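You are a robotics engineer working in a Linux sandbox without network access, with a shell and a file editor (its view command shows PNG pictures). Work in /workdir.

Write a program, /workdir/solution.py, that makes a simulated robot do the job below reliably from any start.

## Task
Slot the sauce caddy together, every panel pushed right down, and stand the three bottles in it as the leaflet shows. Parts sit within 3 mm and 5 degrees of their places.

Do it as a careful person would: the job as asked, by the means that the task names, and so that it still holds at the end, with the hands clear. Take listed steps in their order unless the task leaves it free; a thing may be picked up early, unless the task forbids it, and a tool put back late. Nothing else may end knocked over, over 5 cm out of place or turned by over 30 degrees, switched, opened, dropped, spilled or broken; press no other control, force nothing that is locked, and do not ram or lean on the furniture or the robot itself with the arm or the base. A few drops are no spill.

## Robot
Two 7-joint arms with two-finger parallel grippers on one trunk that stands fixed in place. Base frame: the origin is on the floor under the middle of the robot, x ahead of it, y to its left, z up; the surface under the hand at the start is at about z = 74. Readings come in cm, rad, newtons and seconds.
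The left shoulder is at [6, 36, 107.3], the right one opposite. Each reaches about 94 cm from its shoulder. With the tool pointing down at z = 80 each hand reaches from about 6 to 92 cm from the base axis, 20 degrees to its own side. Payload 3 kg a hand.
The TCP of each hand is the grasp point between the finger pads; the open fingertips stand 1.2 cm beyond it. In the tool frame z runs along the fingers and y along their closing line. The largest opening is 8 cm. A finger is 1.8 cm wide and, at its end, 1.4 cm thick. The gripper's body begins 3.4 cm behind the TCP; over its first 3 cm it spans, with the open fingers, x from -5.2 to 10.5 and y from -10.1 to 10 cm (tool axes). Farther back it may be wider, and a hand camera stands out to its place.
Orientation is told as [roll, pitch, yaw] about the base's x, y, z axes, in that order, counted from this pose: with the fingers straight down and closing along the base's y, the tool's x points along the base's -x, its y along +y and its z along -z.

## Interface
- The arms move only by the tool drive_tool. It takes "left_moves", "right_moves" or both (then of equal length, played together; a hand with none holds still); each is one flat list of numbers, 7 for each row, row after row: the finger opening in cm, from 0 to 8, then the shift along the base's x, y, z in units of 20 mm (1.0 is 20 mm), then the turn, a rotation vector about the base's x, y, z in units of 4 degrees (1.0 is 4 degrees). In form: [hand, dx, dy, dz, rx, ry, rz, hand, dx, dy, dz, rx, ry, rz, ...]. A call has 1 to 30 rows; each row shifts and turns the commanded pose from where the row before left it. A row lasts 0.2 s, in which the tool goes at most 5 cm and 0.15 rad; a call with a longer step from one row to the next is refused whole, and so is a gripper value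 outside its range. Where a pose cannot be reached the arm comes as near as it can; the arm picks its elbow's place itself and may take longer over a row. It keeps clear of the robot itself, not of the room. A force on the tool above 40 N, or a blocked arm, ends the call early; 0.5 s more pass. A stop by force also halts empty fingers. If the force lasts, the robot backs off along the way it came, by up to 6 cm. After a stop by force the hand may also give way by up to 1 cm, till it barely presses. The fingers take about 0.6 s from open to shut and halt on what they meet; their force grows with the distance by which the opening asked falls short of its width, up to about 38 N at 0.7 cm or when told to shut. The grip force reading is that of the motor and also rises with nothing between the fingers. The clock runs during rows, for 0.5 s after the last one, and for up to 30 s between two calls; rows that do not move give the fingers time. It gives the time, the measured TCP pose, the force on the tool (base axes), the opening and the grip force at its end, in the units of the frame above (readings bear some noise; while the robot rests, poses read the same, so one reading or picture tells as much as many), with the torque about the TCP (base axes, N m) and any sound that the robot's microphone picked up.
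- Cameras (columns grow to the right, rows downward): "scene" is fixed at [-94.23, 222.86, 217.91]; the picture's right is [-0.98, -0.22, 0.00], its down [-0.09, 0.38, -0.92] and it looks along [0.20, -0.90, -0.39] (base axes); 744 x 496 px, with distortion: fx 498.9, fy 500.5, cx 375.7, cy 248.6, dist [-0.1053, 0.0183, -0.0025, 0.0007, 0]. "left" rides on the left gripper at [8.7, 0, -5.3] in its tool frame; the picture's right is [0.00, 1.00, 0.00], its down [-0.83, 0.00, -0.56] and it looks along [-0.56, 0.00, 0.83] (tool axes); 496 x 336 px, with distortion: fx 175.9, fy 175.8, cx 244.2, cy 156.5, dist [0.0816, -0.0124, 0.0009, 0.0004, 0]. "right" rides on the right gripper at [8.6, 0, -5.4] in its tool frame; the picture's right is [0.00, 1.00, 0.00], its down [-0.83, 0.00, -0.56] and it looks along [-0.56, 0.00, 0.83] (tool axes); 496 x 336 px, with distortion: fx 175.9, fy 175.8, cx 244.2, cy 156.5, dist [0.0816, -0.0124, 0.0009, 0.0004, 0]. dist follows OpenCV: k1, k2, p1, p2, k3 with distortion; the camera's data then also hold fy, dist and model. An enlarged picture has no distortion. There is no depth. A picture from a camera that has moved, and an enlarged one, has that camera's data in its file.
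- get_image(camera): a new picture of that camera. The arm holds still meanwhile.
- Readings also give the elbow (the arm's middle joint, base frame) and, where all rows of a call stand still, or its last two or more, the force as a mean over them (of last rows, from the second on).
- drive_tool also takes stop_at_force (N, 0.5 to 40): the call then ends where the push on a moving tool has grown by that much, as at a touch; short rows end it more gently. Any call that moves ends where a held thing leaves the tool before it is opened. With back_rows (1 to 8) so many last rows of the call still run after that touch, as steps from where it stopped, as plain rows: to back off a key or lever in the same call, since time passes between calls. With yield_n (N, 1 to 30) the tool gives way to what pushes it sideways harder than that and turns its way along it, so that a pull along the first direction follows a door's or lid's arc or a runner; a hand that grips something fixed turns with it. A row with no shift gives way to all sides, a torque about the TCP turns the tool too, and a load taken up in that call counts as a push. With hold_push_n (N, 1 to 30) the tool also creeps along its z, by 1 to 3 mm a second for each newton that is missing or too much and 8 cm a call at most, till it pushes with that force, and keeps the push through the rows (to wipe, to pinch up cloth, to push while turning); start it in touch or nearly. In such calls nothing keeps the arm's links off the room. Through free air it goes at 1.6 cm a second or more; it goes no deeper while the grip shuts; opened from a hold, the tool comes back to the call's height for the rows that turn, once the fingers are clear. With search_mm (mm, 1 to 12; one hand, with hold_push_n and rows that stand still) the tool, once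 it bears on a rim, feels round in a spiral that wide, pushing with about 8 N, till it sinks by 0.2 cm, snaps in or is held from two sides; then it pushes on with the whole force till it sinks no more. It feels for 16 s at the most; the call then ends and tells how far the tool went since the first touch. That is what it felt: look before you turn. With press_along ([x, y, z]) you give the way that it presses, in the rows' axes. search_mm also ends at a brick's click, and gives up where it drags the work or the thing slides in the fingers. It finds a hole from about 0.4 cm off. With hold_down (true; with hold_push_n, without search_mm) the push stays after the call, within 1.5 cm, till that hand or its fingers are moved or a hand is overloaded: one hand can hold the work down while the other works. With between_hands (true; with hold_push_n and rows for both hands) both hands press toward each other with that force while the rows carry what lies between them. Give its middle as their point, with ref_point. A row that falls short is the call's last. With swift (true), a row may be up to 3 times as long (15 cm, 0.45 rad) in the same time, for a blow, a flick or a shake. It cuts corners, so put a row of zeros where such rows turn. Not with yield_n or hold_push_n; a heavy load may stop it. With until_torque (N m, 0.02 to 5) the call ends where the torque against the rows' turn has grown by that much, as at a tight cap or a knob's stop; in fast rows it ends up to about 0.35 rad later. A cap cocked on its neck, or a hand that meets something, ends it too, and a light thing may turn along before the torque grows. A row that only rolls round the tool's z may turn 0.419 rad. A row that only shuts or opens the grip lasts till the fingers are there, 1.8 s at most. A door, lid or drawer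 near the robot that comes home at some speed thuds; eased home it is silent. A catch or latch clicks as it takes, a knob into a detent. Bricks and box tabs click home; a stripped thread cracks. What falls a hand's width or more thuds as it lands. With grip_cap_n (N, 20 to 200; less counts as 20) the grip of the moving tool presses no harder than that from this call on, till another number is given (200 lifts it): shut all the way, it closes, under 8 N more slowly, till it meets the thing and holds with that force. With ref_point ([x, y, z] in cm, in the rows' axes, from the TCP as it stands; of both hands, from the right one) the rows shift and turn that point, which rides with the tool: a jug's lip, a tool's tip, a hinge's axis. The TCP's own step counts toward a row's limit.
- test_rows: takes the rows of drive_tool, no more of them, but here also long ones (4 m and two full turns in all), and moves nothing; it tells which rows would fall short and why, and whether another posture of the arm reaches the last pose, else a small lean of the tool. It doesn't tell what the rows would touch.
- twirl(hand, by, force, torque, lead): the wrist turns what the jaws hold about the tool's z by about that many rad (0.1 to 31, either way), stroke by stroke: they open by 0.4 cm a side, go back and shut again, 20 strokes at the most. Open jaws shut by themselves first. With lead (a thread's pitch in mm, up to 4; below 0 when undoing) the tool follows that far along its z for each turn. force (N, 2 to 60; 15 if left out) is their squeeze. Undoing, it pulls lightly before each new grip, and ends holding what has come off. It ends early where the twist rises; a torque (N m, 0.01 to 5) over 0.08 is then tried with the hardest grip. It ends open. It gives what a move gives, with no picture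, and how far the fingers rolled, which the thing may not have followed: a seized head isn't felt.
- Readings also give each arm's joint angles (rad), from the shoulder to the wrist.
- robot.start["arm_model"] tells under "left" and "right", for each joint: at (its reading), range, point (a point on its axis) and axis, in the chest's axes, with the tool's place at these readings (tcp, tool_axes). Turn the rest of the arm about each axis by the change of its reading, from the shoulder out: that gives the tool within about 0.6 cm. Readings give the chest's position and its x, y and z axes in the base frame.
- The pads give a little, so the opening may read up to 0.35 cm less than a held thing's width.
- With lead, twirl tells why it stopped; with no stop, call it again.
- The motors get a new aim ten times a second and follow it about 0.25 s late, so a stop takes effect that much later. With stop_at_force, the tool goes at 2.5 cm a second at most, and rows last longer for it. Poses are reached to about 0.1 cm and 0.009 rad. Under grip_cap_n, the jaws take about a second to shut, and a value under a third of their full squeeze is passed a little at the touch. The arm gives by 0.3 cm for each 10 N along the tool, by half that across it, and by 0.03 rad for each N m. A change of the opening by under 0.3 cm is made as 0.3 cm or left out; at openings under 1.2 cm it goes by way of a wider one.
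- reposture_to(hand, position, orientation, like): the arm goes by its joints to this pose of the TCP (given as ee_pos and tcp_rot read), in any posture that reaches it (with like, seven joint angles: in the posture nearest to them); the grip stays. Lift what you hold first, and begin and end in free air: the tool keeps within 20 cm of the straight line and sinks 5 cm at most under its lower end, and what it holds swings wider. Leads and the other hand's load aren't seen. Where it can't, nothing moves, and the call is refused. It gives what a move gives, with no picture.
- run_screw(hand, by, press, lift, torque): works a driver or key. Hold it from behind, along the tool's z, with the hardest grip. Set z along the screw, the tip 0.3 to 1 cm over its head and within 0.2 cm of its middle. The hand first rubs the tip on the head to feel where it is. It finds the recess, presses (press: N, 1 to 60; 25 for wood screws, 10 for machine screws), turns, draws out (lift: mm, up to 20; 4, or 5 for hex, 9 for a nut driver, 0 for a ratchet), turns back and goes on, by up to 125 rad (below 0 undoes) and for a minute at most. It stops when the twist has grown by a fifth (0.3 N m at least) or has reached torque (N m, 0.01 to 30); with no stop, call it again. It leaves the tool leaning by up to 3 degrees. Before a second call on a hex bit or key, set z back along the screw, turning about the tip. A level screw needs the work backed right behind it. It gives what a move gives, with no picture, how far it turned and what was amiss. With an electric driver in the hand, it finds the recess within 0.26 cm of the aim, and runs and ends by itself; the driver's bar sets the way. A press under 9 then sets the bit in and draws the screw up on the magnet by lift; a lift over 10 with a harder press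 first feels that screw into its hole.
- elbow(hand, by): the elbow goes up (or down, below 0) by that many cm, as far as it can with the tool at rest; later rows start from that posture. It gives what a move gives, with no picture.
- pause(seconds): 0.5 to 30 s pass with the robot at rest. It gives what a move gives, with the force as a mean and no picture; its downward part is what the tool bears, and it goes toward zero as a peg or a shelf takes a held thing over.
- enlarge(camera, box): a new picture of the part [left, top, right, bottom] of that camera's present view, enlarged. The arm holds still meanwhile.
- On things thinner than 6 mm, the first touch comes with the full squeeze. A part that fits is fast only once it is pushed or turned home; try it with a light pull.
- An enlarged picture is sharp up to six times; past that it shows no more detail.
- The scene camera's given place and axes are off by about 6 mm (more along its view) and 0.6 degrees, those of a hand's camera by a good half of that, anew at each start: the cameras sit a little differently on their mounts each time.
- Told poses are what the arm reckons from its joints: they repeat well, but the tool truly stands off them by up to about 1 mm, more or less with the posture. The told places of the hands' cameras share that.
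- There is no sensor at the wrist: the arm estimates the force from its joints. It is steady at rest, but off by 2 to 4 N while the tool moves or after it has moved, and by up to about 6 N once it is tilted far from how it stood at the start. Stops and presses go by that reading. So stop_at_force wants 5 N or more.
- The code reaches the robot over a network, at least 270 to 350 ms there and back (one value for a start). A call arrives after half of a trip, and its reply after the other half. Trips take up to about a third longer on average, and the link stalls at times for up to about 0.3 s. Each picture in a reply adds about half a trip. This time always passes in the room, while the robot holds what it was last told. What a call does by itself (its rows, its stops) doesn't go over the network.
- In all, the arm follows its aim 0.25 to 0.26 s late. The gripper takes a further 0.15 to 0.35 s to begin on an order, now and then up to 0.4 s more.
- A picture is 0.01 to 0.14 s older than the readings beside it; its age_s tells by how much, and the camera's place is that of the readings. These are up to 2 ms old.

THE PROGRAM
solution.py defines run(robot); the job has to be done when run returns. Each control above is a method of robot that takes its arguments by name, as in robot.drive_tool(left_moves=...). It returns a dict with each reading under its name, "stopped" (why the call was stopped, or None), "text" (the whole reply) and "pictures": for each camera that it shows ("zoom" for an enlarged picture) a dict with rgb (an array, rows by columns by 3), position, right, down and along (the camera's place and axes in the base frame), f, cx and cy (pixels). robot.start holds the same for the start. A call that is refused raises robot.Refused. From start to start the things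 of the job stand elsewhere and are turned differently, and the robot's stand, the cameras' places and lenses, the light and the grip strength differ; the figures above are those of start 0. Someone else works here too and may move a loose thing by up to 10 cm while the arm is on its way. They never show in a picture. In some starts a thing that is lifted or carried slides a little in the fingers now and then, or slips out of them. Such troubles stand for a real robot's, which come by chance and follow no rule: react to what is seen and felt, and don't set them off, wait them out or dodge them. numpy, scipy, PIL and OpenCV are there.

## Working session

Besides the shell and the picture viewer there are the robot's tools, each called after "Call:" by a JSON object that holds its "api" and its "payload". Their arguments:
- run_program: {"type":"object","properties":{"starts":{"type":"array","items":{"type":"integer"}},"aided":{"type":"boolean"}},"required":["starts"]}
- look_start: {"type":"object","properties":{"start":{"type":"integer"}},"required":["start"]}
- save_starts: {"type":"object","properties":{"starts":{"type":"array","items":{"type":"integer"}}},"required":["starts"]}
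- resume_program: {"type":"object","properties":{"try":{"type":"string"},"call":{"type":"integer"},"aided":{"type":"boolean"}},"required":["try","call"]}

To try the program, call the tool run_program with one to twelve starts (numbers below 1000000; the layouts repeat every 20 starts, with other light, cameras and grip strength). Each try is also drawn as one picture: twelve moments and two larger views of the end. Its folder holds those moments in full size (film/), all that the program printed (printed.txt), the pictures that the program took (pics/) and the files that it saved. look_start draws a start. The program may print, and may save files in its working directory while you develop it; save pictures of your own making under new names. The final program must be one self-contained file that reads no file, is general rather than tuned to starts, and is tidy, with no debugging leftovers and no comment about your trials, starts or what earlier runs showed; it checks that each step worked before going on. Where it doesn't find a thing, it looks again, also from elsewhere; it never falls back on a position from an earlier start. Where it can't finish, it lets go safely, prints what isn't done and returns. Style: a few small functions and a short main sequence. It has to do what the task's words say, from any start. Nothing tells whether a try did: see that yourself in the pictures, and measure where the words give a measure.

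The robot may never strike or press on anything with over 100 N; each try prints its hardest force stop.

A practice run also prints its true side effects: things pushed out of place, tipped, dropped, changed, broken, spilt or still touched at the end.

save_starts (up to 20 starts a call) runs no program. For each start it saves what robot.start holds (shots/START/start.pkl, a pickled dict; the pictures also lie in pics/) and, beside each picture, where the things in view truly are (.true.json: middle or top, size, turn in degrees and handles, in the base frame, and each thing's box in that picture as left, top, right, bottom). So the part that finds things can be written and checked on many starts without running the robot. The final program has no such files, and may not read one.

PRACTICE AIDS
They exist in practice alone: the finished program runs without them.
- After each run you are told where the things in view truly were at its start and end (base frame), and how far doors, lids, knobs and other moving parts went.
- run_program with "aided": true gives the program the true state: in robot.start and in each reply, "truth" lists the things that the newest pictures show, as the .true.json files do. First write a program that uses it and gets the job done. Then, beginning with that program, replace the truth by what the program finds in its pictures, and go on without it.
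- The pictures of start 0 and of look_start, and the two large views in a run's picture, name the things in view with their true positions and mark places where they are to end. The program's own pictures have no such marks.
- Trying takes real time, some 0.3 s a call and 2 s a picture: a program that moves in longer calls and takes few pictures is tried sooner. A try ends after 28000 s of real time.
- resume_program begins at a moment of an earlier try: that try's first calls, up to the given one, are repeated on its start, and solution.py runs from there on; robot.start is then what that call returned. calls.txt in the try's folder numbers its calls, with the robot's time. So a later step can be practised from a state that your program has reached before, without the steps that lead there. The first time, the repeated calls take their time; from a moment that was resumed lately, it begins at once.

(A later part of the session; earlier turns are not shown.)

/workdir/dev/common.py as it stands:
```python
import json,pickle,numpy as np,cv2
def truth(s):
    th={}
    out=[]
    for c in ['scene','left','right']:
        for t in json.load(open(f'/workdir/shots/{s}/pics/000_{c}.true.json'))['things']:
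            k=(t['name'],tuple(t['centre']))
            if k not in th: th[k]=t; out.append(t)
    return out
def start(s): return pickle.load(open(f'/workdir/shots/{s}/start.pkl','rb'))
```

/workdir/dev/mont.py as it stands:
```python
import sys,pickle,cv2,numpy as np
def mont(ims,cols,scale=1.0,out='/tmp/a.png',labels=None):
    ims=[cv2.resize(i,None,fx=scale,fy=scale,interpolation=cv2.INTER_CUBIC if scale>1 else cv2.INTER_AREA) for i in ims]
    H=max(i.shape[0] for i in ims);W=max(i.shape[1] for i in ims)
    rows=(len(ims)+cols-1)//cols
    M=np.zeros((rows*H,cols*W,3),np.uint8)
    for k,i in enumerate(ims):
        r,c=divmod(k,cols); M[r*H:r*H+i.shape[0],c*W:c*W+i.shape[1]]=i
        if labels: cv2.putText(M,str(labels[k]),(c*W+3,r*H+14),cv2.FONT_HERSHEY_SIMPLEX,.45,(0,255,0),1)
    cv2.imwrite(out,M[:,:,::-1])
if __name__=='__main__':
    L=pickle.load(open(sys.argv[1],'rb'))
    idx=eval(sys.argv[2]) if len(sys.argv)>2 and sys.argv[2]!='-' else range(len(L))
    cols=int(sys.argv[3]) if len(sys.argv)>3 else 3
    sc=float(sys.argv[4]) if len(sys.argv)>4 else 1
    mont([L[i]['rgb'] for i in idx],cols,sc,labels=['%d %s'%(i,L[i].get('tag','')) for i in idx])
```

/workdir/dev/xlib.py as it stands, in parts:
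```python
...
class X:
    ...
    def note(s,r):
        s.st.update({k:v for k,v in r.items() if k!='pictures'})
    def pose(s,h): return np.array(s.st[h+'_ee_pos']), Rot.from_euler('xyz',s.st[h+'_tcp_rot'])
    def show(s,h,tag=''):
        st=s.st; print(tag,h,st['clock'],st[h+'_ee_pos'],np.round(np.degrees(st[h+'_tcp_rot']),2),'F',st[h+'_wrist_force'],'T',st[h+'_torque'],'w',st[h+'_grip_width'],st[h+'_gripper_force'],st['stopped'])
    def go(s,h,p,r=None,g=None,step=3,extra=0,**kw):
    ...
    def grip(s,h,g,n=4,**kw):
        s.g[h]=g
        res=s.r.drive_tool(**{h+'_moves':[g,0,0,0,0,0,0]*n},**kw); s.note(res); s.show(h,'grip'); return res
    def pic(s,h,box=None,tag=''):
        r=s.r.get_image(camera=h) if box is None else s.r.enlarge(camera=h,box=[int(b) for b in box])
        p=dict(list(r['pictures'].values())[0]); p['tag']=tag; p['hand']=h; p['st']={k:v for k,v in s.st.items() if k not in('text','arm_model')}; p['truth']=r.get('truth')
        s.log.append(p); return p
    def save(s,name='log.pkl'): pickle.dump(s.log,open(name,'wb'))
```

View /tmp/a.png

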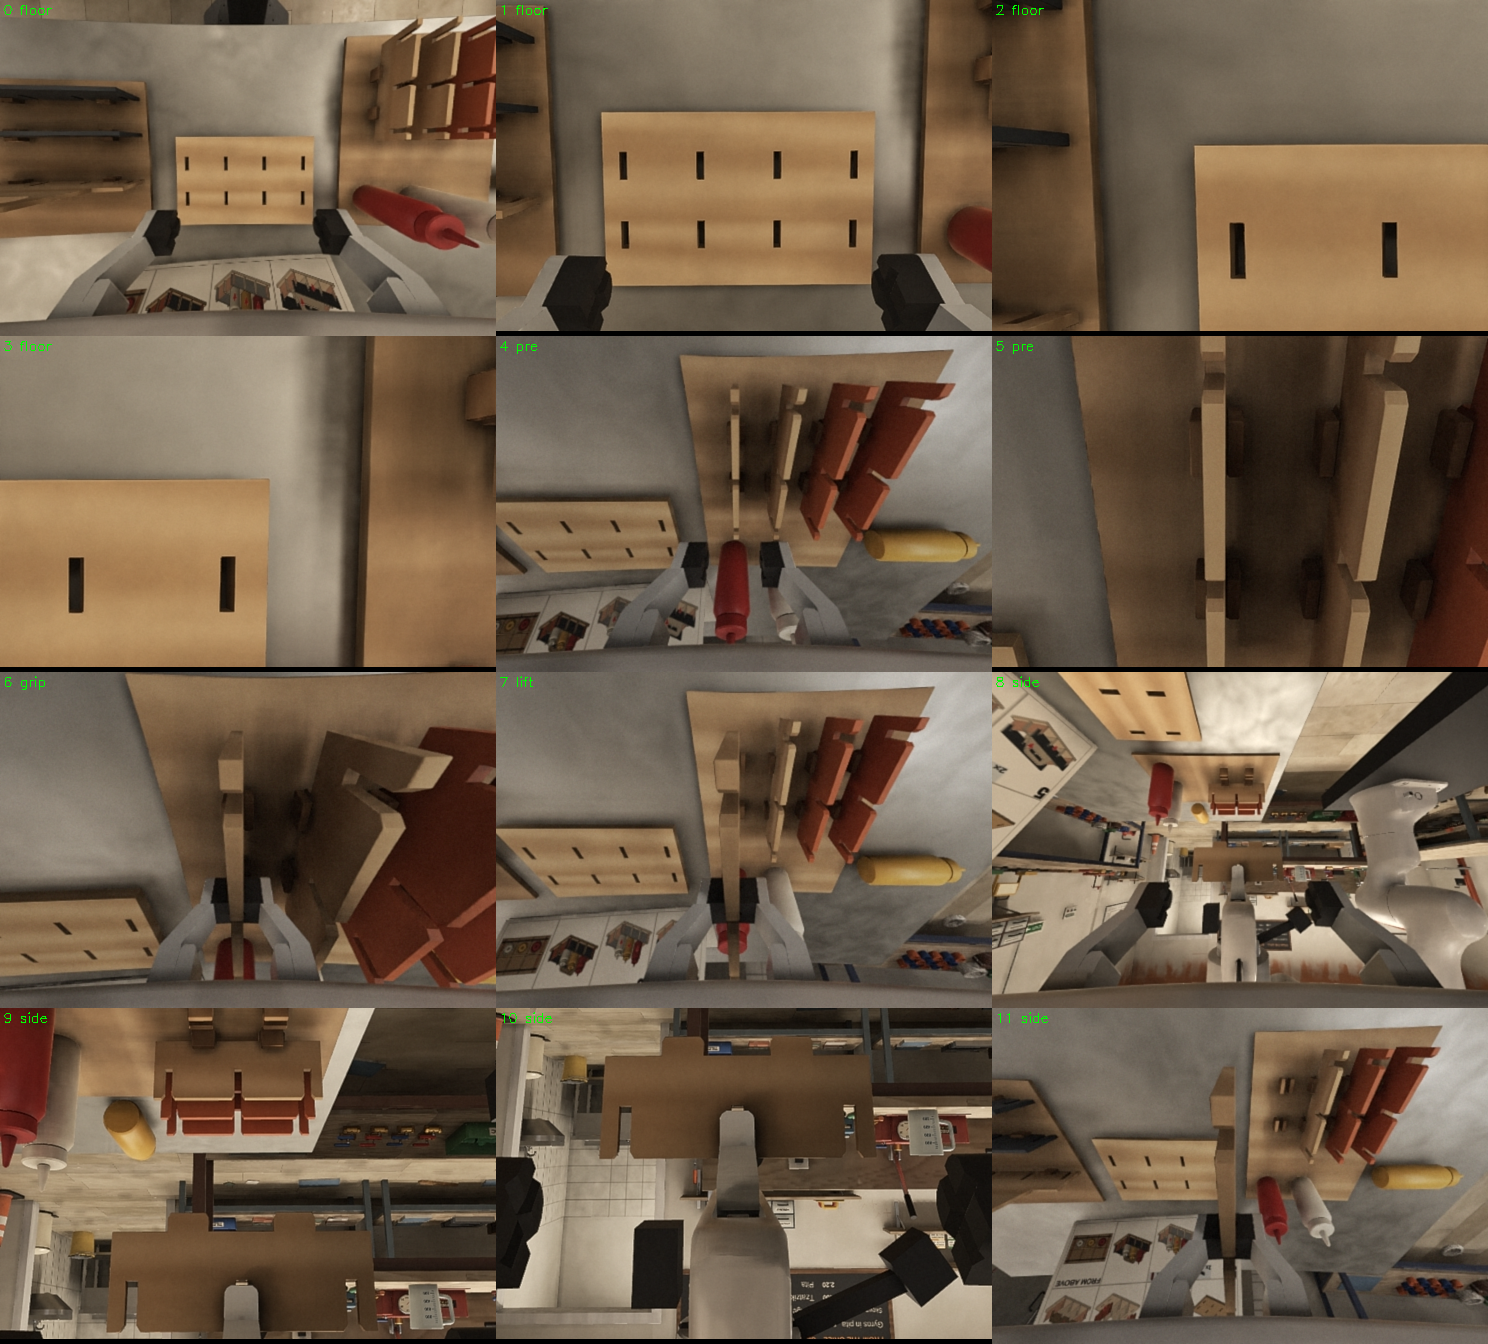

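```bash
cd /workdir; cat > dev/geo.py <<'E'
import numpy as np,cv2
def project(p,P):
    P=np.asarray(P,float); d=P-p['position']
    z=d@p['along']; x=d@p['right']/z; y=d@p['down']/z
    if 'dist' in p:
        k1,k2,p1,p2,k3=p['dist']; r2=x*x+y*y; k=1+k1*r2+k2*r2*r2+k3*r2**3
        x,y=x*k+2*p1*x*y+p2*(r2+2*x*x), y*k+p1*(r2+2*y*y)+2*p2*x*y
    return np.stack([p['f']*x+p['cx'],p.get('fy',p['f'])*y+p['cy']],-1)
def rect(p,o,u,v,ur,vr,s,grid=True):
    us=np.arange(ur[0],ur[1],1/s); vs=np.arange(vr[1],vr[0],-1/s)
    U,V=np.meshgrid(us,vs)
    P=np.array(o,float)+U[...,None]*np.array(u,float)+V[...,None]*np.array(v,float)
    m=project(p,P).astype(np.float32)
    im=cv2.remap(p['rgb'],m[...,0],m[...,1],cv2.INTER_CUBIC)
    if grid:
        for a in range(int(np.ceil(ur[0])),int(ur[1])+1):
            for b in range(int(np.ceil(vr[0])),int(vr[1])+1):
                c=(int(round((a-ur[0])*s)),int(round((vr[1]-b)*s)))
                cv2.circle(im,c,1 if (a%5 or b%5) else 3,(0,255,255),-1)
    return im
E
cat > solution.py <<'E'
import sys,os; sys.path.insert(0,'/workdir/dev')
from xlib import *
from geo import project
def zoomat(x,h,P,z,tag):
    p=x.pic(h,tag=tag) if not hasattr(x,'c') or x.c is None else x.c
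    x.c=p
    u,v=project(p,P); w,hh=496/z,331/z
    x.pic(h,[u-w/2,v-hh/2,u+w/2,v+hh/2],tag)
def run(robot):
    x=X(robot)
    x.go('left',[51,30,104],[0,0,0])
    x.go('right',[65.6,-31.15,100],[0,0,90],g=3)
    x.pic('right',tag='pre')
    x.go('right',[65.6,-31.15,87.5],[0,0,90],step=1.5)
    x.grip('right',0)
    x.pic('right',tag='grip')
    x.go('right',[65.6,-31.15,100],[0,0,90],step=1.5)
    x.pic('right',tag='lift')
    x.go('right',[58,-15,105],[0,0,0])
    x.go('left',[58,20,104],[0,0,-90])
    x.go('left',[58,5,100],[0,-50,-90])
    x.c=None
    zoomat(x,'left',[58,-15,100],2.5,'handle')
    zoomat(x,'left',[52,-15,96],5,'handle')
    zoomat(x,'left',[64,-15,96],5,'handle')
    x.pic('right',tag='held')
    x.go('right',[65.6,-31.15,100],[0,0,90])
    x.go('right',[65.6,-31.15,87.6],[0,0,90],step=1.5,stop_at_force=10)
    x.grip('right',3)
    x.go('right',[65.6,-31.15,100],[0,0,90])
    x.go('right',[51.6,-31.2,100],[0,0,90])
    x.go('right',[51.6,-31.2,79.5],[0,0,90],step=1.5)
    x.grip('right',0)
    x.pic('right',tag='grip')
    x.go('right',[51.6,-31.2,100],[0,0,90],step=1.5)
    x.go('right',[58,-15,103],[0,0,0])
    x.c=None
    zoomat(x,'left',[58,-15,101],2.5,'rail')
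    zoomat(x,'left',[52,-15,101],5,'rail')
    zoomat(x,'left',[58,-15,108],3,'gripper')
    x.go('right',[58,-15,103],[0,0,90])
    x.c=None
    zoomat(x,'left',[58,-15,106],2.5,'gripper')
    x.go('right',[51.6,-31.2,100],[0,0,90])
    x.go('left',[50,25,104],[0,0,0])
    x.go('left',[50,25,92],[0,-30,0])
    x.c=None
    zoomat(x,'left',[68.7,23,83],3,'bottles')
    x.go('left',[50,40,104],[0,0,0])
    x.go('left',[65,48.4,95],[0,30,0])
    x.c=None
    zoomat(x,'left',[65.2,48.4,76.4],3,'mustard')
    x.save()
E
```

```text
(no output)
```

Call:
{"api": "run_program", "payload": {"starts": [3], "aided": true}}

```text
start 3: the program ran to its end; ended at 79 s after 42 calls; force stops 0; side effects: sc rail0 is still touched; picture: runs/005_start3/film.png
truly, at the start (base frame, cm): caddy floor middle [65.6, -1.9, 74.7], turned -90.0 degrees; end panel middle [51.3, 33.7, 78.2], turned -90.0 degrees; divider panel middle [51.3, 24.5, 78.2], turned -90.0 degrees; divider panel middle [51.2, 19.9, 78.2], turned -90.0 degrees; end panel middle [51.3, 29.1, 78.2], turned -90.0 degrees; side rail middle [51.6, -31.2, 77.7], turned -90.0 degrees; side rail middle [57.6, -31.2, 77.7], turned -90.0 degrees; handle panel middle [65.6, -31.1, 81.5], turned -90.0 degrees; ketchup bottle middle [68.7, 19.2, 82.1], turned -90.0 degrees; mustard bottle middle [65.2, 48.4, 76.4], turned 2.0 degrees; mayonnaise bottle middle [68.8, 26.7, 82.1], turned -90.0 degrees; caddy rail board middle [61.6, -31.2, 75.2], turned -90.0 degrees; caddy divider board middle [57.8, 26.8, 75.4], turned -90.0 degrees; sauce caddy leaflet middle [90.0, -7.1, 87.3], turned -87.0 degrees
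truly, at the end (base frame, cm): caddy floor middle [65.6, -1.9, 74.7], turned -90.0 degrees; end panel middle [51.3, 33.7, 78.2], turned -90.0 degrees; divider panel middle [51.3, 24.5, 78.2], turned -90.0 degrees; divider panel middle [51.2, 19.9, 78.2], turned -90.0 degrees; end panel middle [51.3, 29.1, 78.2], turned -90.0 degrees; side rail middle [51.6, -31.3, 98.1], turned -90.0 degrees; side rail middle [57.6, -31.2, 77.7], turned -90.0 degrees; handle panel middle [65.6, -31.2, 81.5], turned -90.0 degrees; ketchup bottle middle [68.7, 19.2, 82.1], turned -90.0 degrees; mustard bottle middle [65.2, 48.4, 76.4], turned 2.0 degrees; mayonnaise bottle middle [68.8, 26.7, 82.1], turned -90.0 degrees; caddy rail board middle [61.6, -31.2, 75.2], turned -90.0 degrees; caddy divider board middle [57.8, 26.8, 75.4], turned -90.0 degrees
.59 21.3 None
go [ 65.6  -31.15 100.  ] right 13.7 [65.59, -31.25, 100.01] [-0.17  0.   89.9 ] F [-0.5, 0.2, -1.4] T [0.07, 0.09, -0.13] w 0.59 21.0 None
go [ 58 -15 105] right 17.9 [58.09, -14.92, 104.9] [ 0.11 -0.11 -0.11] F [-0.5, -0.1, -1.7] T [0.16, 0.1, -0.06] w 0.59 21.1 None
go [ 58  20 104] left 21.4 [57.99, 20.01, 104.03] [  0.11   0.17 -90.3 ] F [0.1, -0.1, 0.2] T [0.05, 0.02, 0.01] w 7.99 0.0 None
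go [ 58   5 100] left 23.7 [58.07, 5.01, 100.02] [ -0.11 -50.42 -89.78] F [0.3, 1.1, 1.2] T [0.34, 0.06, -0.01] w 7.99 0.0 None
go [ 65.6  -31.15 100.  ] right 30.0 [65.58, -31.17, 99.97] [ 0.11  0.11 89.78] F [-1.4, 0.7, -0.3] T [0.1, 0.11, 0.0] w 0.59 21.2 None
go [ 65.6  -31.15  87.6 ] right 35.9 [65.64, -31.18, 87.63] [ 0.11  0.11 90.24] F [-0.6, -0.2, -2.2] T [0.07, -0.05, 0.06] w 0.59 21.1 None
grip right 38.1 [65.63, -31.19, 87.64] [ 0.11  0.11 90.24] F [-0.6, -0.2, -1.4] T [0.06, -0.06, 0.06] w 3.01 0.1 None
go [ 65.6  -31.15 100.  ] right 40.0 [65.53, -31.15, 99.94] [ 0.11  0.11 90.24] F [-0.2, -0.8, 1.3] T [0.23, -0.02, -0.05] w 3.01 0.0 None
go [ 51.6 -31.2 100. ] right 41.9 [51.61, -31.2, 99.99] [-0.4   0.11 89.67] F [0.8, 0.7, 0.1] T [0.09, 0.19, -0.08] w 3.01 0.1 None
go [ 51.6 -31.2  79.5] right 45.6 [51.63, -31.18, 79.63] [ 0.   -0.17 89.73] F [-0.6, -0.6, 0.5] T [0.02, 0.12, -0.03] w 3.01 0.0 None
grip right 47.7 [51.61, -31.17, 79.62] [ 0.   -0.17 89.9 ] F [-0.2, 0.0, 0.6] T [0.08, 0.12, 0.12] w 0.59 21.1 None
go [ 51.6 -31.2 100. ] right 51.9 [51.63, -31.25, 100.08] [ 0.29 -0.17 90.13] F [-0.2, -0.3, -0.1] T [0.17, 0.11, 0.01] w 0.59 20.9 None
go [ 58 -15 103] right 55.4 [57.98, -14.91, 102.84] [-0.06  0.23  0.11] F [0.2, 0.3, -1.7] T [0.17, 0.05, -0.05] w 0.59 20.9 None
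go [ 58 -15 103] right 61.2 [57.96, -15.06, 102.99] [ 0.11 -0.17 89.5 ] F [-0.5, 0.6, -0.2] T [0.08, 0.13, -0.05] w 0.59 20.7 None
go [ 51.6 -31.2 100. ] right 64.3 [51.63, -31.17, 100.03] [-0.11  0.11 90.13] F [-0.2, 0.5, -0.3] T [0.04, 0.05, 0.05] w 0.59 20.8 None
go [ 50  25 104] left 68.0 [49.91, 25.04, 104.03] [-0.11  0.11  0.23] F [-0.2, -1.5, 0.5] T [0.29, -0.02, -0.03] w 7.99 0.1 None
go [50 25 92] left 71.8 [50.0, 25.01, 91.92] [  0.11 -30.02   0.  ] F [0.9, -0.2, 0.1] T [0.1, -0.07, 0.14] w 7.99 0.0 None
go [ 50  40 104] left 75.3 [49.96, 40.03, 104.08] [ 0.    0.29 -0.11] F [0.5, -0.5, -0.1] T [0.22, 0.12, 0.09] w 7.99 0.0 None
go [65.  48.4 95. ] left 77.6 [65.0, 48.38, 94.96] [-0.4  30.08  0.11] F [-1.2, -0.8, 0.1] T [0.11, -0.06, 0.06] w 7.99 0.0 None
```

```bash
cd /workdir; python3 dev/mont.py runs/005_start3/log.pkl "[0,1,2,4,5,8,10,11,12,14,16,18]" 3
```

```text
(no output)
```

View /tmp/a.png

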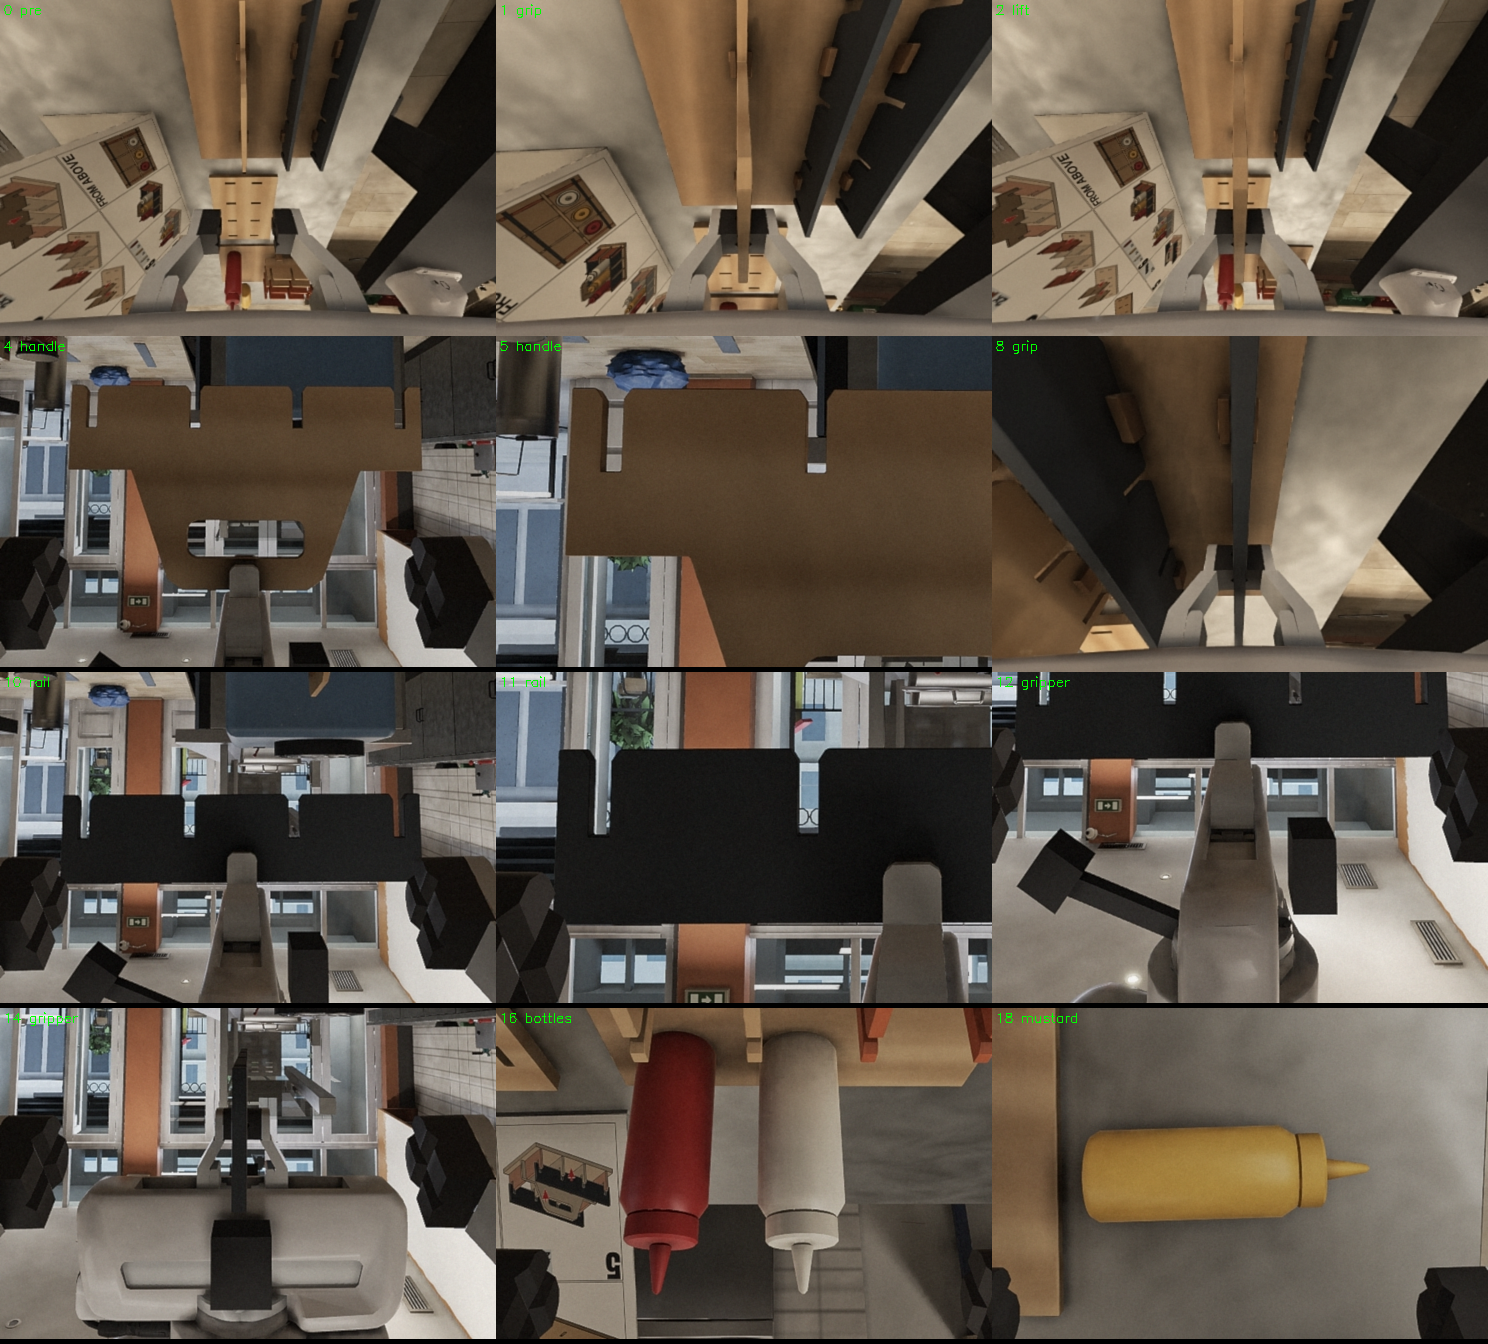

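```bash
cd /workdir/dev; python3 -c "
import pickle
from geo import *
from mont import mont
A=pickle.load(open('../runs/004_start3/log.pkl','rb'));B=pickle.load(open('../runs/005_start3/log.pkl','rb'))
a=rect(A[10],[51.22,11.99-.3,99.89],[1,0,0],[0,0,1],(-12.5,12.5),(-7,10),32)
b=rect(B[4],[58.09,-14.92+.3,104.9],[1,0,0],[0,0,1],(-12.5,12.5),(-14,3),32)
c=rect(B[12],[57.98,-14.91+.3,102.84],[1,0,0],[0,0,1],(-12.5,12.5),(-4,13),32)
d=rect(B[18],[65.2,48.4,76.4],[0,1,0],[-1,0,0],(-12.5,12.5),(-8,9),32)
mont([a,b,c,d],2)
"
```

```text
(no output)
```

View /tmp/a.png

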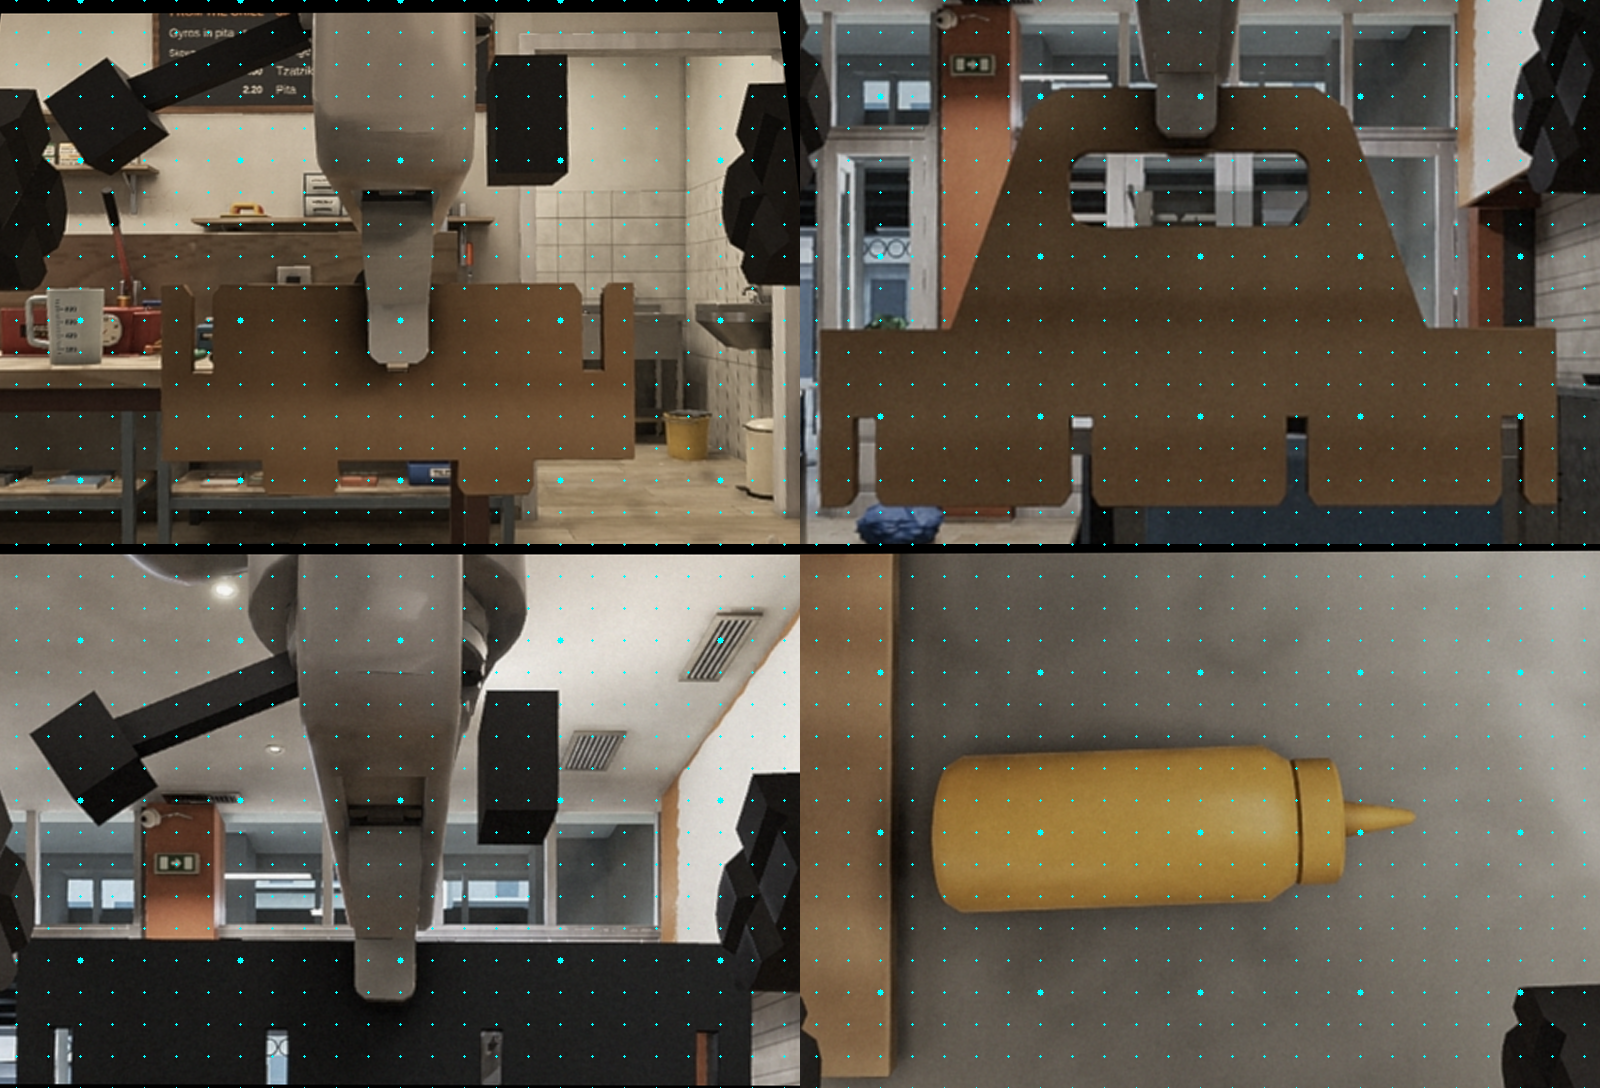

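```bash
cd /workdir/dev; python3 -c "
import pickle
from geo import *
from common import *
from mont import mont
A=pickle.load(open('../runs/004_start3/log.pkl','rb'))
for k in (1,2,3):
    s=100
    a=rect(A[k],[65.6,-1.9,75.4],[0,1,0],[-1,0,0],(-13,13),(-9,9),s,False).astype(float)
    g=a[...,0]
    m=(g<110).astype(np.uint8)
    n,l,st,c=cv2.connectedComponentsWithStats(m)
    for i in range(1,n):
        if 8000<st[i,4]<30000: print(k,np.round(c[i]/s-[13,9],2),st[i,2:4]/s, round(st[i,4]/st[i,3]/s,3))
    m=((a[...,0]-a[...,2])>45).astype(np.uint8)
    n,l,st,c=cv2.connectedComponentsWithStats(m); i=l[900,1300] if k==1 else 1+st[1:,4].argmax(); print(st[i,:4]/s-[13,9,0,0])
ims=[]
for s in range(20):
    st=start(s); L=[t for t in truth(s) if t['name'].startswith('sauce')]
    p=st['pictures']['right']
    if L:
        c=np.array(L[0]['centre']); a=np.radians(L[0]['yaw']); u=np.array([np.cos(a),np.sin(a),0]); w=np.array([-np.sin(a),np.cos(a),0])
        P=c+u*15-w*5; P[2]=81; x,y=project(p,P)
    else: x,y=245,222
    x,y=int(x),int(y)
    ims.append(p['rgb'][max(y-40,0):y+40,max(x-50,0):x+50][::-1,::-1])
mont(ims,7,2.2,labels=list(range(20)))
"
```

```text
1 [10.09 -3.07] [0.67 2.48] 0.638
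1 [-3.37 -3.05] [0.7 2.5] 0.673
1 [-10.11  -3.06] [0.69 2.48] 0.654
1 [ 3.38 -3.07] [0.7  2.44] 0.671
1 [10.1   3.05] [0.69 2.52] 0.651
1 [-3.36  3.09] [0.69 2.52] 0.659
1 [3.38 3.08] [0.67 2.48] 0.64
1 [-10.1    3.14] [0.7  2.51] 0.658
[-11.94  -7.77  23.88  15.62]
2 [-10.1   -3.02] [0.68 2.51] 0.659
2 [-3.35 -3.03] [0.68 2.48] 0.662
[-11.9   -7.71  12.91   8.33]
3 [10.09 -3.07] [0.67 2.47] 0.647
3 [ 3.39 -3.06] [0.68 2.48] 0.661
[ 0.   -7.74 11.9   8.39]
```

View /tmp/a.png

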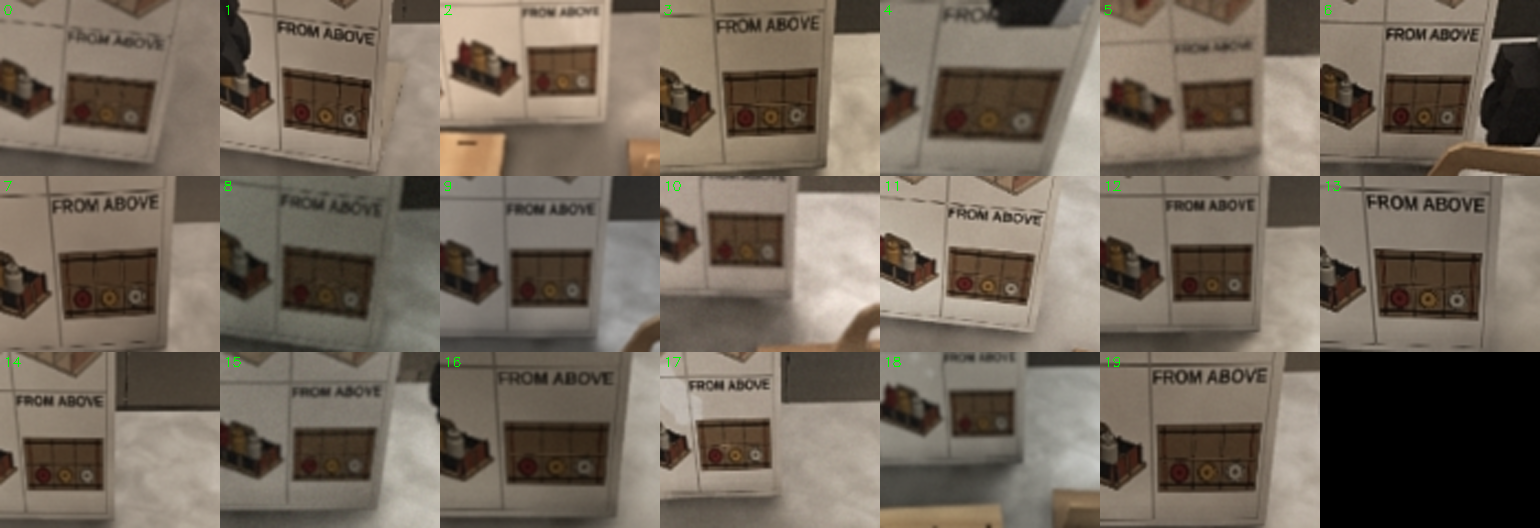

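```bash
cd /workdir; sed -i 's/st=s.st; print(tag,h,/st=s.st; print(tag,h[0],/; s/st\[.stopped.\])$/st["stopped"],file=s.f,flush=True)/; s/^        s.T={}/        s.T={}; s.f=open("log.txt","w")/' dev/xlib.py
cat > solution.py <<'E'
import sys,os; sys.path.insert(0,'/workdir/dev')
from xlib import *
def run(robot):
    x=X(robot)
    x.go('left',[51.25,19.9,90],[0,0,0],g=3)
    for i in range(3): x.grip('left',3,1)
    for i in range(5): x.go('left',[51.25,19.9,90],[0,0,0])
    for i in range(6):
        r=robot.drive_tool(left_moves=[3,0,0.01,0,0,0,0.025]); x.note(r); x.show('left','+.02,.1deg')
    x.go('left',[51.25,19.9,80.3],[0,0,0],step=1.5)
    x.grip('left',0)
    x.go('left',[51.25,19.9,95],[0,0,0],step=2)
    x.go('right',[50,-30,102],[0,0,0])
    x.go('left',[55,1.5,95],[0,0,0])
    x.go('left',[65.6,1.5,83],[0,0,0])
    for i in range(4): x.go('left',[65.6,1.5,81.3],[0,0,0])
    x.pic('left',tag='above')
    r=x.go('left',[65.6,1.5,79.4],[0,0,0],step=.2,stop_at_force=8)
    print(r['text'],file=x.f)
    x.pic('left',tag='in')
    r=robot.drive_tool(left_moves=[0,0,0,0,0,0,0]*3,hold_push_n=12,search_mm=4); x.note(r); x.show('left','search')
    print(r['text'],file=x.f)
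    x.pic('left',tag='in')
    x.grip('left',3)
    x.go('left',[65.6,1.5,92],[0,0,0])
    x.pic('left',tag='done')
    x.save()
E
```

```text
(no output)
```

Call:
{"api": "run_program", "payload": {"starts": [3], "aided": true}}

```text
start 3: the program ran to its end; ended at 63 s after 33 calls; force stops 0; side effects: none; picture: runs/006_start3/film.png
truly, at the start (base frame, cm): caddy floor middle [65.6, -1.9, 74.7], turned -90.0 degrees; end panel middle [51.3, 33.7, 78.2], turned -90.0 degrees; divider panel middle [51.3, 24.5, 78.2], turned -90.0 degrees; divider panel middle [51.2, 19.9, 78.2], turned -90.0 degrees; end panel middle [51.3, 29.1, 78.2], turned -90.0 degrees; side rail middle [51.6, -31.2, 77.7], turned -90.0 degrees; side rail middle [57.6, -31.2, 77.7], turned -90.0 degrees; handle panel middle [65.6, -31.1, 81.5], turned -90.0 degrees; ketchup bottle middle [68.7, 19.2, 82.1], turned -90.0 degrees; mustard bottle middle [65.2, 48.4, 76.4], turned 2.0 degrees; mayonnaise bottle middle [68.8, 26.7, 82.1], turned -90.0 degrees; caddy rail board middle [61.6, -31.2, 75.2], turned -90.0 degrees; caddy divider board middle [57.8, 26.8, 75.4], turned -90.0 degrees; sauce caddy leaflet middle [90.0, -7.1, 87.3], turned -87.0 degrees
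truly, at the end (base frame, cm): caddy floor middle [65.1, -1.4, 74.7], turned -92.0 degrees; end panel middle [51.3, 33.7, 78.2], turned -90.0 degrees; divider panel middle [51.3, 24.5, 78.2], turned -90.0 degrees; divider panel middle [65.3, 2.0, 77.6], turned -92.0 degrees; end panel middle [51.3, 29.1, 78.2], turned -90.0 degrees; side rail middle [51.6, -31.2, 77.7], turned -90.0 degrees; side rail middle [57.6, -31.2, 77.7], turned -90.0 degrees; handle panel middle [65.6, -31.1, 81.5], turned -90.0 degrees; ketchup bottle middle [68.7, 19.2, 82.1], turned -90.0 degrees; mustard bottle middle [65.2, 48.4, 76.4], turned 2.0 degrees; mayonnaise bottle middle [68.8, 26.7, 82.1], turned -90.0 degrees; sauce caddy leaflet middle [90.0, -7.1, 87.3], turned -87.0 degrees; caddy rail board middle [61.6, -31.2, 75.2], turned -90.0 degrees; caddy divider board middle [57.8, 26.8, 75.4], turned -90.0 degrees
```

```bash
cd /workdir; d=$(ls -d runs/* | tail -1); grep -v -E '^(right|chest|left_(el|joint))' $d/log.txt
```

```text
go [51.25 19.9  90.  ] l 2.5 [51.23, 19.93, 90.01] [ 0.   -0.11 -0.11] F [0.1, 0.1, -0.3] T [0.18, -0.1, -0.04] w 3.01 0.2 None
grip l 3.7 [51.25, 19.95, 90.0] [0. 0. 0.] F [0.2, 0.1, -0.4] T [0.18, -0.11, -0.02] w 3.01 0.1 None
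grip l 4.8 [51.25, 19.95, 90.01] [0. 0. 0.] F [0.1, 0.0, -0.3] T [0.19, -0.1, -0.04] w 3.01 0.2 None
grip l 6.0 [51.25, 19.95, 90.01] [0. 0. 0.] F [0.2, 0.1, -0.2] T [0.18, -0.09, -0.04] w 3.01 0.1 None
go [51.25 19.9  90.  ] l 7.0 [51.25, 19.95, 90.01] [0. 0. 0.] F [0.2, 0.1, -0.3] T [0.18, -0.08, -0.02] w 3.01 0.1 None
go [51.25 19.9  90.  ] l 8.1 [51.24, 19.82, 90.02] [ 0.    0.   -0.11] F [0.1, 0.1, -0.4] T [0.19, -0.08, -0.06] w 3.01 0.1 None
go [51.25 19.9  90.  ] l 9.2 [51.22, 19.93, 89.92] [0. 0. 0.] F [0.2, 0.3, 0.2] T [0.16, -0.12, -0.01] w 3.01 0.1 None
go [51.25 19.9  90.  ] l 10.2 [51.34, 19.96, 90.02] [ 0.   -0.11  0.  ] F [0.0, 0.1, -0.3] T [0.17, -0.09, -0.16] w 3.01 0.0 None
go [51.25 19.9  90.  ] l 11.2 [51.23, 19.83, 90.04] [ 0.   -0.11  0.  ] F [-0.1, 0.4, -0.6] T [0.18, -0.11, -0.24] w 3.01 0.0 None
+.02,.1deg l 12.3 [51.24, 19.83, 90.03] [0. 0. 0.] F [0.0, 0.4, -0.7] T [0.18, -0.11, -0.25] w 3.01 0.1 None
+.02,.1deg l 13.4 [51.24, 19.83, 90.04] [0. 0. 0.] F [0.0, 0.3, -0.6] T [0.18, -0.11, -0.25] w 3.01 0.0 None
+.02,.1deg l 14.5 [51.24, 19.83, 90.03] [0.   0.   0.52] F [0.1, 0.4, -0.7] T [0.17, -0.07, -0.2] w 3.01 0.1 None
+.02,.1deg l 15.6 [51.24, 19.83, 90.03] [0.   0.   0.52] F [0.1, 0.4, -0.7] T [0.17, -0.09, -0.2] w 3.01 0.1 None
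+.02,.1deg l 16.7 [51.25, 19.94, 90.02] [0.   0.   0.52] F [0.4, 0.3, -0.6] T [0.16, -0.02, -0.18] w 3.01 0.0 None
+.02,.1deg l 17.7 [51.25, 19.93, 90.02] [0.   0.   0.52] F [0.5, 0.3, -0.7] T [0.16, 0.01, -0.19] w 3.01 0.0 None
go [51.25 19.9  80.3 ] l 20.0 [51.22, 19.89, 80.3] [0.  0.  0.4] F [-0.1, 0.3, 0.1] T [0.12, -0.2, -0.03] w 3.01 0.0 None
grip l 22.0 [51.22, 19.91, 80.32] [ 0.   -0.11 -0.06] F [0.5, 0.4, 0.1] T [-0.01, -0.17, -0.09] w 0.59 20.8 None
go [51.25 19.9  95.  ] l 24.5 [51.19, 19.97, 94.97] [0.   0.29 0.  ] F [0.3, 0.6, 0.1] T [0.02, 0.02, 0.06] w 0.59 21.2 None
go [ 50 -30 102] r 26.4 [49.99, -29.96, 102.0] [ 0.11 -0.11  0.  ] F [-0.3, 1.4, 0.1] T [-0.11, 0.08, 0.02] w 7.99 0.0 None
go [55.   1.5 95. ] l 28.8 [54.99, 1.4, 95.0] [ 0.17 -0.11  0.11] F [0.5, -0.2, -0.5] T [0.1, 0.15, 0.1] w 0.59 20.9 None
go [65.6  1.5 83. ] l 30.9 [65.68, 1.61, 83.03] [-0.29  0.11  0.17] F [0.0, 0.0, 0.3] T [0.05, -0.19, 0.14] w 0.59 20.9 None
go [65.6  1.5 81.3] l 31.9 [65.5, 1.42, 81.3] [ 0.23 -0.4   0.23] F [0.1, -0.5, -0.3] T [0.09, -0.09, 0.18] w 0.59 21.4 None
go [65.6  1.5 81.3] l 33.0 [65.64, 1.55, 81.24] [-0.29  0.23 -0.29] F [0.1, -0.5, -1.3] T [0.12, -0.06, 0.19] w 0.59 20.6 None
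go [65.6  1.5 81.3] l 34.0 [65.65, 1.52, 81.38] [0.17 0.23 0.17] F [0.2, -0.4, -1.4] T [0.18, -0.05, 0.15] w 0.59 20.9 None
go [65.6  1.5 81.3] l 35.1 [65.51, 1.48, 81.26] [ 0.17 -0.29 -0.34] F [0.3, 0.2, -0.9] T [0.13, -0.1, 0.17] w 0.59 21.3 None
go [65.6  1.5 79.4] l 39.1 [65.64, 1.46, 79.73] [-0.06  0.11  0.23] F [-0.1, 0.1, -1.0] T [0.14, -0.21, 0.12] w 0.59 20.8 stopped in row 10 (left hand): the force on the tool changed by as much as was asked; the commanded pose now lies on the row's line, as far along as the tool got
clock: 39.1
left_ee_pos: [65.64, 1.46, 79.73]
left_tcp_rot: [-0.001, 0.002, 0.004]
left_wrist_force: [-0.1, 0.1, -1.0]
left_torque: [0.14, -0.21, 0.12]
left_grip_width: 0.59
left_gripper_force: 20.8
left joints allow a turn about the tool's z of: [4.712, -1.92]
stopped in row 10 (left hand): the force on the tool changed by as much as was asked; the commanded pose now lies on the row's line, as far along as the tool got
search l 57.1 [65.61, 1.99, 78.87] [-0.4  -0.06 -2.29] F [-1.2, 0.8, 12.8] T [0.11, 0.09, 0.14] w 0.59 20.8 None
clock: 57.1
left_ee_pos: [65.61, 1.99, 78.87]
left_tcp_rot: [-0.007, -0.001, -0.04]
left_wrist_force: [-1.2, 0.8, 12.8]
left_mean force: [-0.28, -0.62, 6.84]
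left_torque: [0.11, 0.09, 0.14]
left_grip_width: 0.59
left_gripper_force: 20.8
left joints allow a turn about the tool's z of: [4.712, -2.094]
the left tool went since the first touch: [-0.04, 0.51, -0.84]
grip l 60.2 [65.62, 1.98, 78.88] [-0.4  -0.17 -2.29] F [0.6, -0.1, -0.3] T [0.08, 0.02, 0.04] w 3.01 0.0 None
go [65.6  1.5 92. ] l 62.1 [65.44, 1.55, 91.27] [ 0.    0.52 -0.4 ] F [1.0, -0.6, -0.4] T [0.26, 0.22, 0.05] w 3.01 0.0 None
```

```bash
cd /workdir; cat > solution.py <<'E'
import sys,os; sys.path.insert(0,'/workdir/dev')
from xlib import *
def run(robot):
    x=X(robot); h='left'
    cp,cr=x.pose(h)
    rng=np.random.default_rng(0)
    def rows(L,tag,**kw):
        nonlocal cp,cr
        m=[]
        for d,r in L:
            d=np.array(d,float); r=np.array(r,float)
            m+=[3.]+list(d/2)+list(r/4); cp=cp+d; cr=Rot.from_rotvec(np.radians(r))*cr
        res=robot.drive_tool(left_moves=[float(v) for v in m],**kw); x.note(res)
        p,r=x.pose(h)
        print(tag.ljust(10),np.round(p-cp,2),np.round(np.degrees((r*cr.inv()).as_rotvec()),2),x.st['left_wrist_force'],x.st['clock'],res['stopped'] or '',file=x.f)
    Z=[0,0,0]
    def to(p,n): return [((np.array(p)-cp)/n,Z)]*n
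    rows(to([55,15,98],6),'big'); rows([(Z,Z)],'wait')
    for k in range(4):
        rows(to(np.array([55,15,98])+rng.uniform(-5,5,3),4),'big'); rows([(Z,Z)]*3,'wait')
        rows([([0,0,-.3],Z)]*4,'down')
        rows([([0,0,.5],[0,0,2]),([0,0,-.5],[0,0,-2]),(Z,Z)],'wig')
        rows([([.03,.03,.5],[0,0,2.15]),([0,0,-.5],[0,0,-2]),(Z,Z)],'wig+')
        rows([([.03,.03,.0],[0,0,.15]),([0,0,-.3],Z),([0,0,-.3],Z)],'fine+down')
        rows([([0,0,-.5],Z)]*3,'guard',stop_at_force=6)
    rows([([0,0,2.7],Z)]*4,'up'); rows([(Z,Z)],'wait')
    rows([([0,0,-4.5],Z)]*2,'fastdown'); rows([(Z,Z)],'wait')
    rows([(Z,[0,0,-8])]*8,'turn'); rows([(Z,Z)],'wait');rows([(Z,Z)],'wait')
    rows([(Z,[0,5,0])]*4,'tilt'); rows([(Z,Z)],'wait');rows([(Z,Z)],'wait')
E
```

```text
(no output)
```

Call:
{"api": "run_program", "payload": {"starts": [3]}}

```text
start 3: the program ran to its end; ended at 60 s after 40 calls; force stops 0; side effects: none; picture: runs/007_start3/film.png
truly, at the start (base frame, cm): caddy floor middle [65.6, -1.9, 74.7], turned -90.0 degrees; end panel middle [51.3, 33.7, 78.2], turned -90.0 degrees; divider panel middle [51.3, 24.5, 78.2], turned -90.0 degrees; divider panel middle [51.2, 19.9, 78.2], turned -90.0 degrees; end panel middle [51.3, 29.1, 78.2], turned -90.0 degrees; side rail middle [51.6, -31.2, 77.7], turned -90.0 degrees; side rail middle [57.6, -31.2, 77.7], turned -90.0 degrees; handle panel middle [65.6, -31.1, 81.5], turned -90.0 degrees; ketchup bottle middle [68.7, 19.2, 82.1], turned -90.0 degrees; mustard bottle middle [65.2, 48.4, 76.4], turned 2.0 degrees; mayonnaise bottle middle [68.8, 26.7, 82.1], turned -90.0 degrees; caddy rail board middle [61.6, -31.2, 75.2], turned -90.0 degrees; caddy divider board middle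 [57.8, 26.8, 75.4], turned -90.0 degrees; sauce caddy leaflet middle [90.0, -7.1, 87.3], turned -87.0 degrees
truly, at the end (base frame, cm): caddy floor middle [65.6, -1.9, 74.7], turned -90.0 degrees; end panel middle [51.3, 33.7, 78.2], turned -90.0 degrees; divider panel middle [51.3, 24.5, 78.2], turned -90.0 degrees; divider panel middle [51.2, 19.9, 78.2], turned -90.0 degrees; end panel middle [51.3, 29.1, 78.2], turned -90.0 degrees; side rail middle [51.6, -31.2, 77.7], turned -90.0 degrees; side rail middle [57.6, -31.2, 77.7], turned -90.0 degrees; handle panel middle [65.6, -31.1, 81.5], turned -90.0 degrees; ketchup bottle middle [68.7, 19.2, 82.1], turned -90.0 degrees; mustard bottle middle [65.2, 48.4, 76.4], turned 2.0 degrees; mayonnaise bottle middle [68.8, 26.7, 82.1], turned -90.0 degrees; caddy divider board middle [57.8, 26.8, 75.4], turned -90.0 degrees; caddy rail board middle [61.6, -31.2, 75.2], turned -90.0 degrees; sauce caddy leaflet middle [90.0, -7.1, 87.3], turned -87.0 degrees
```

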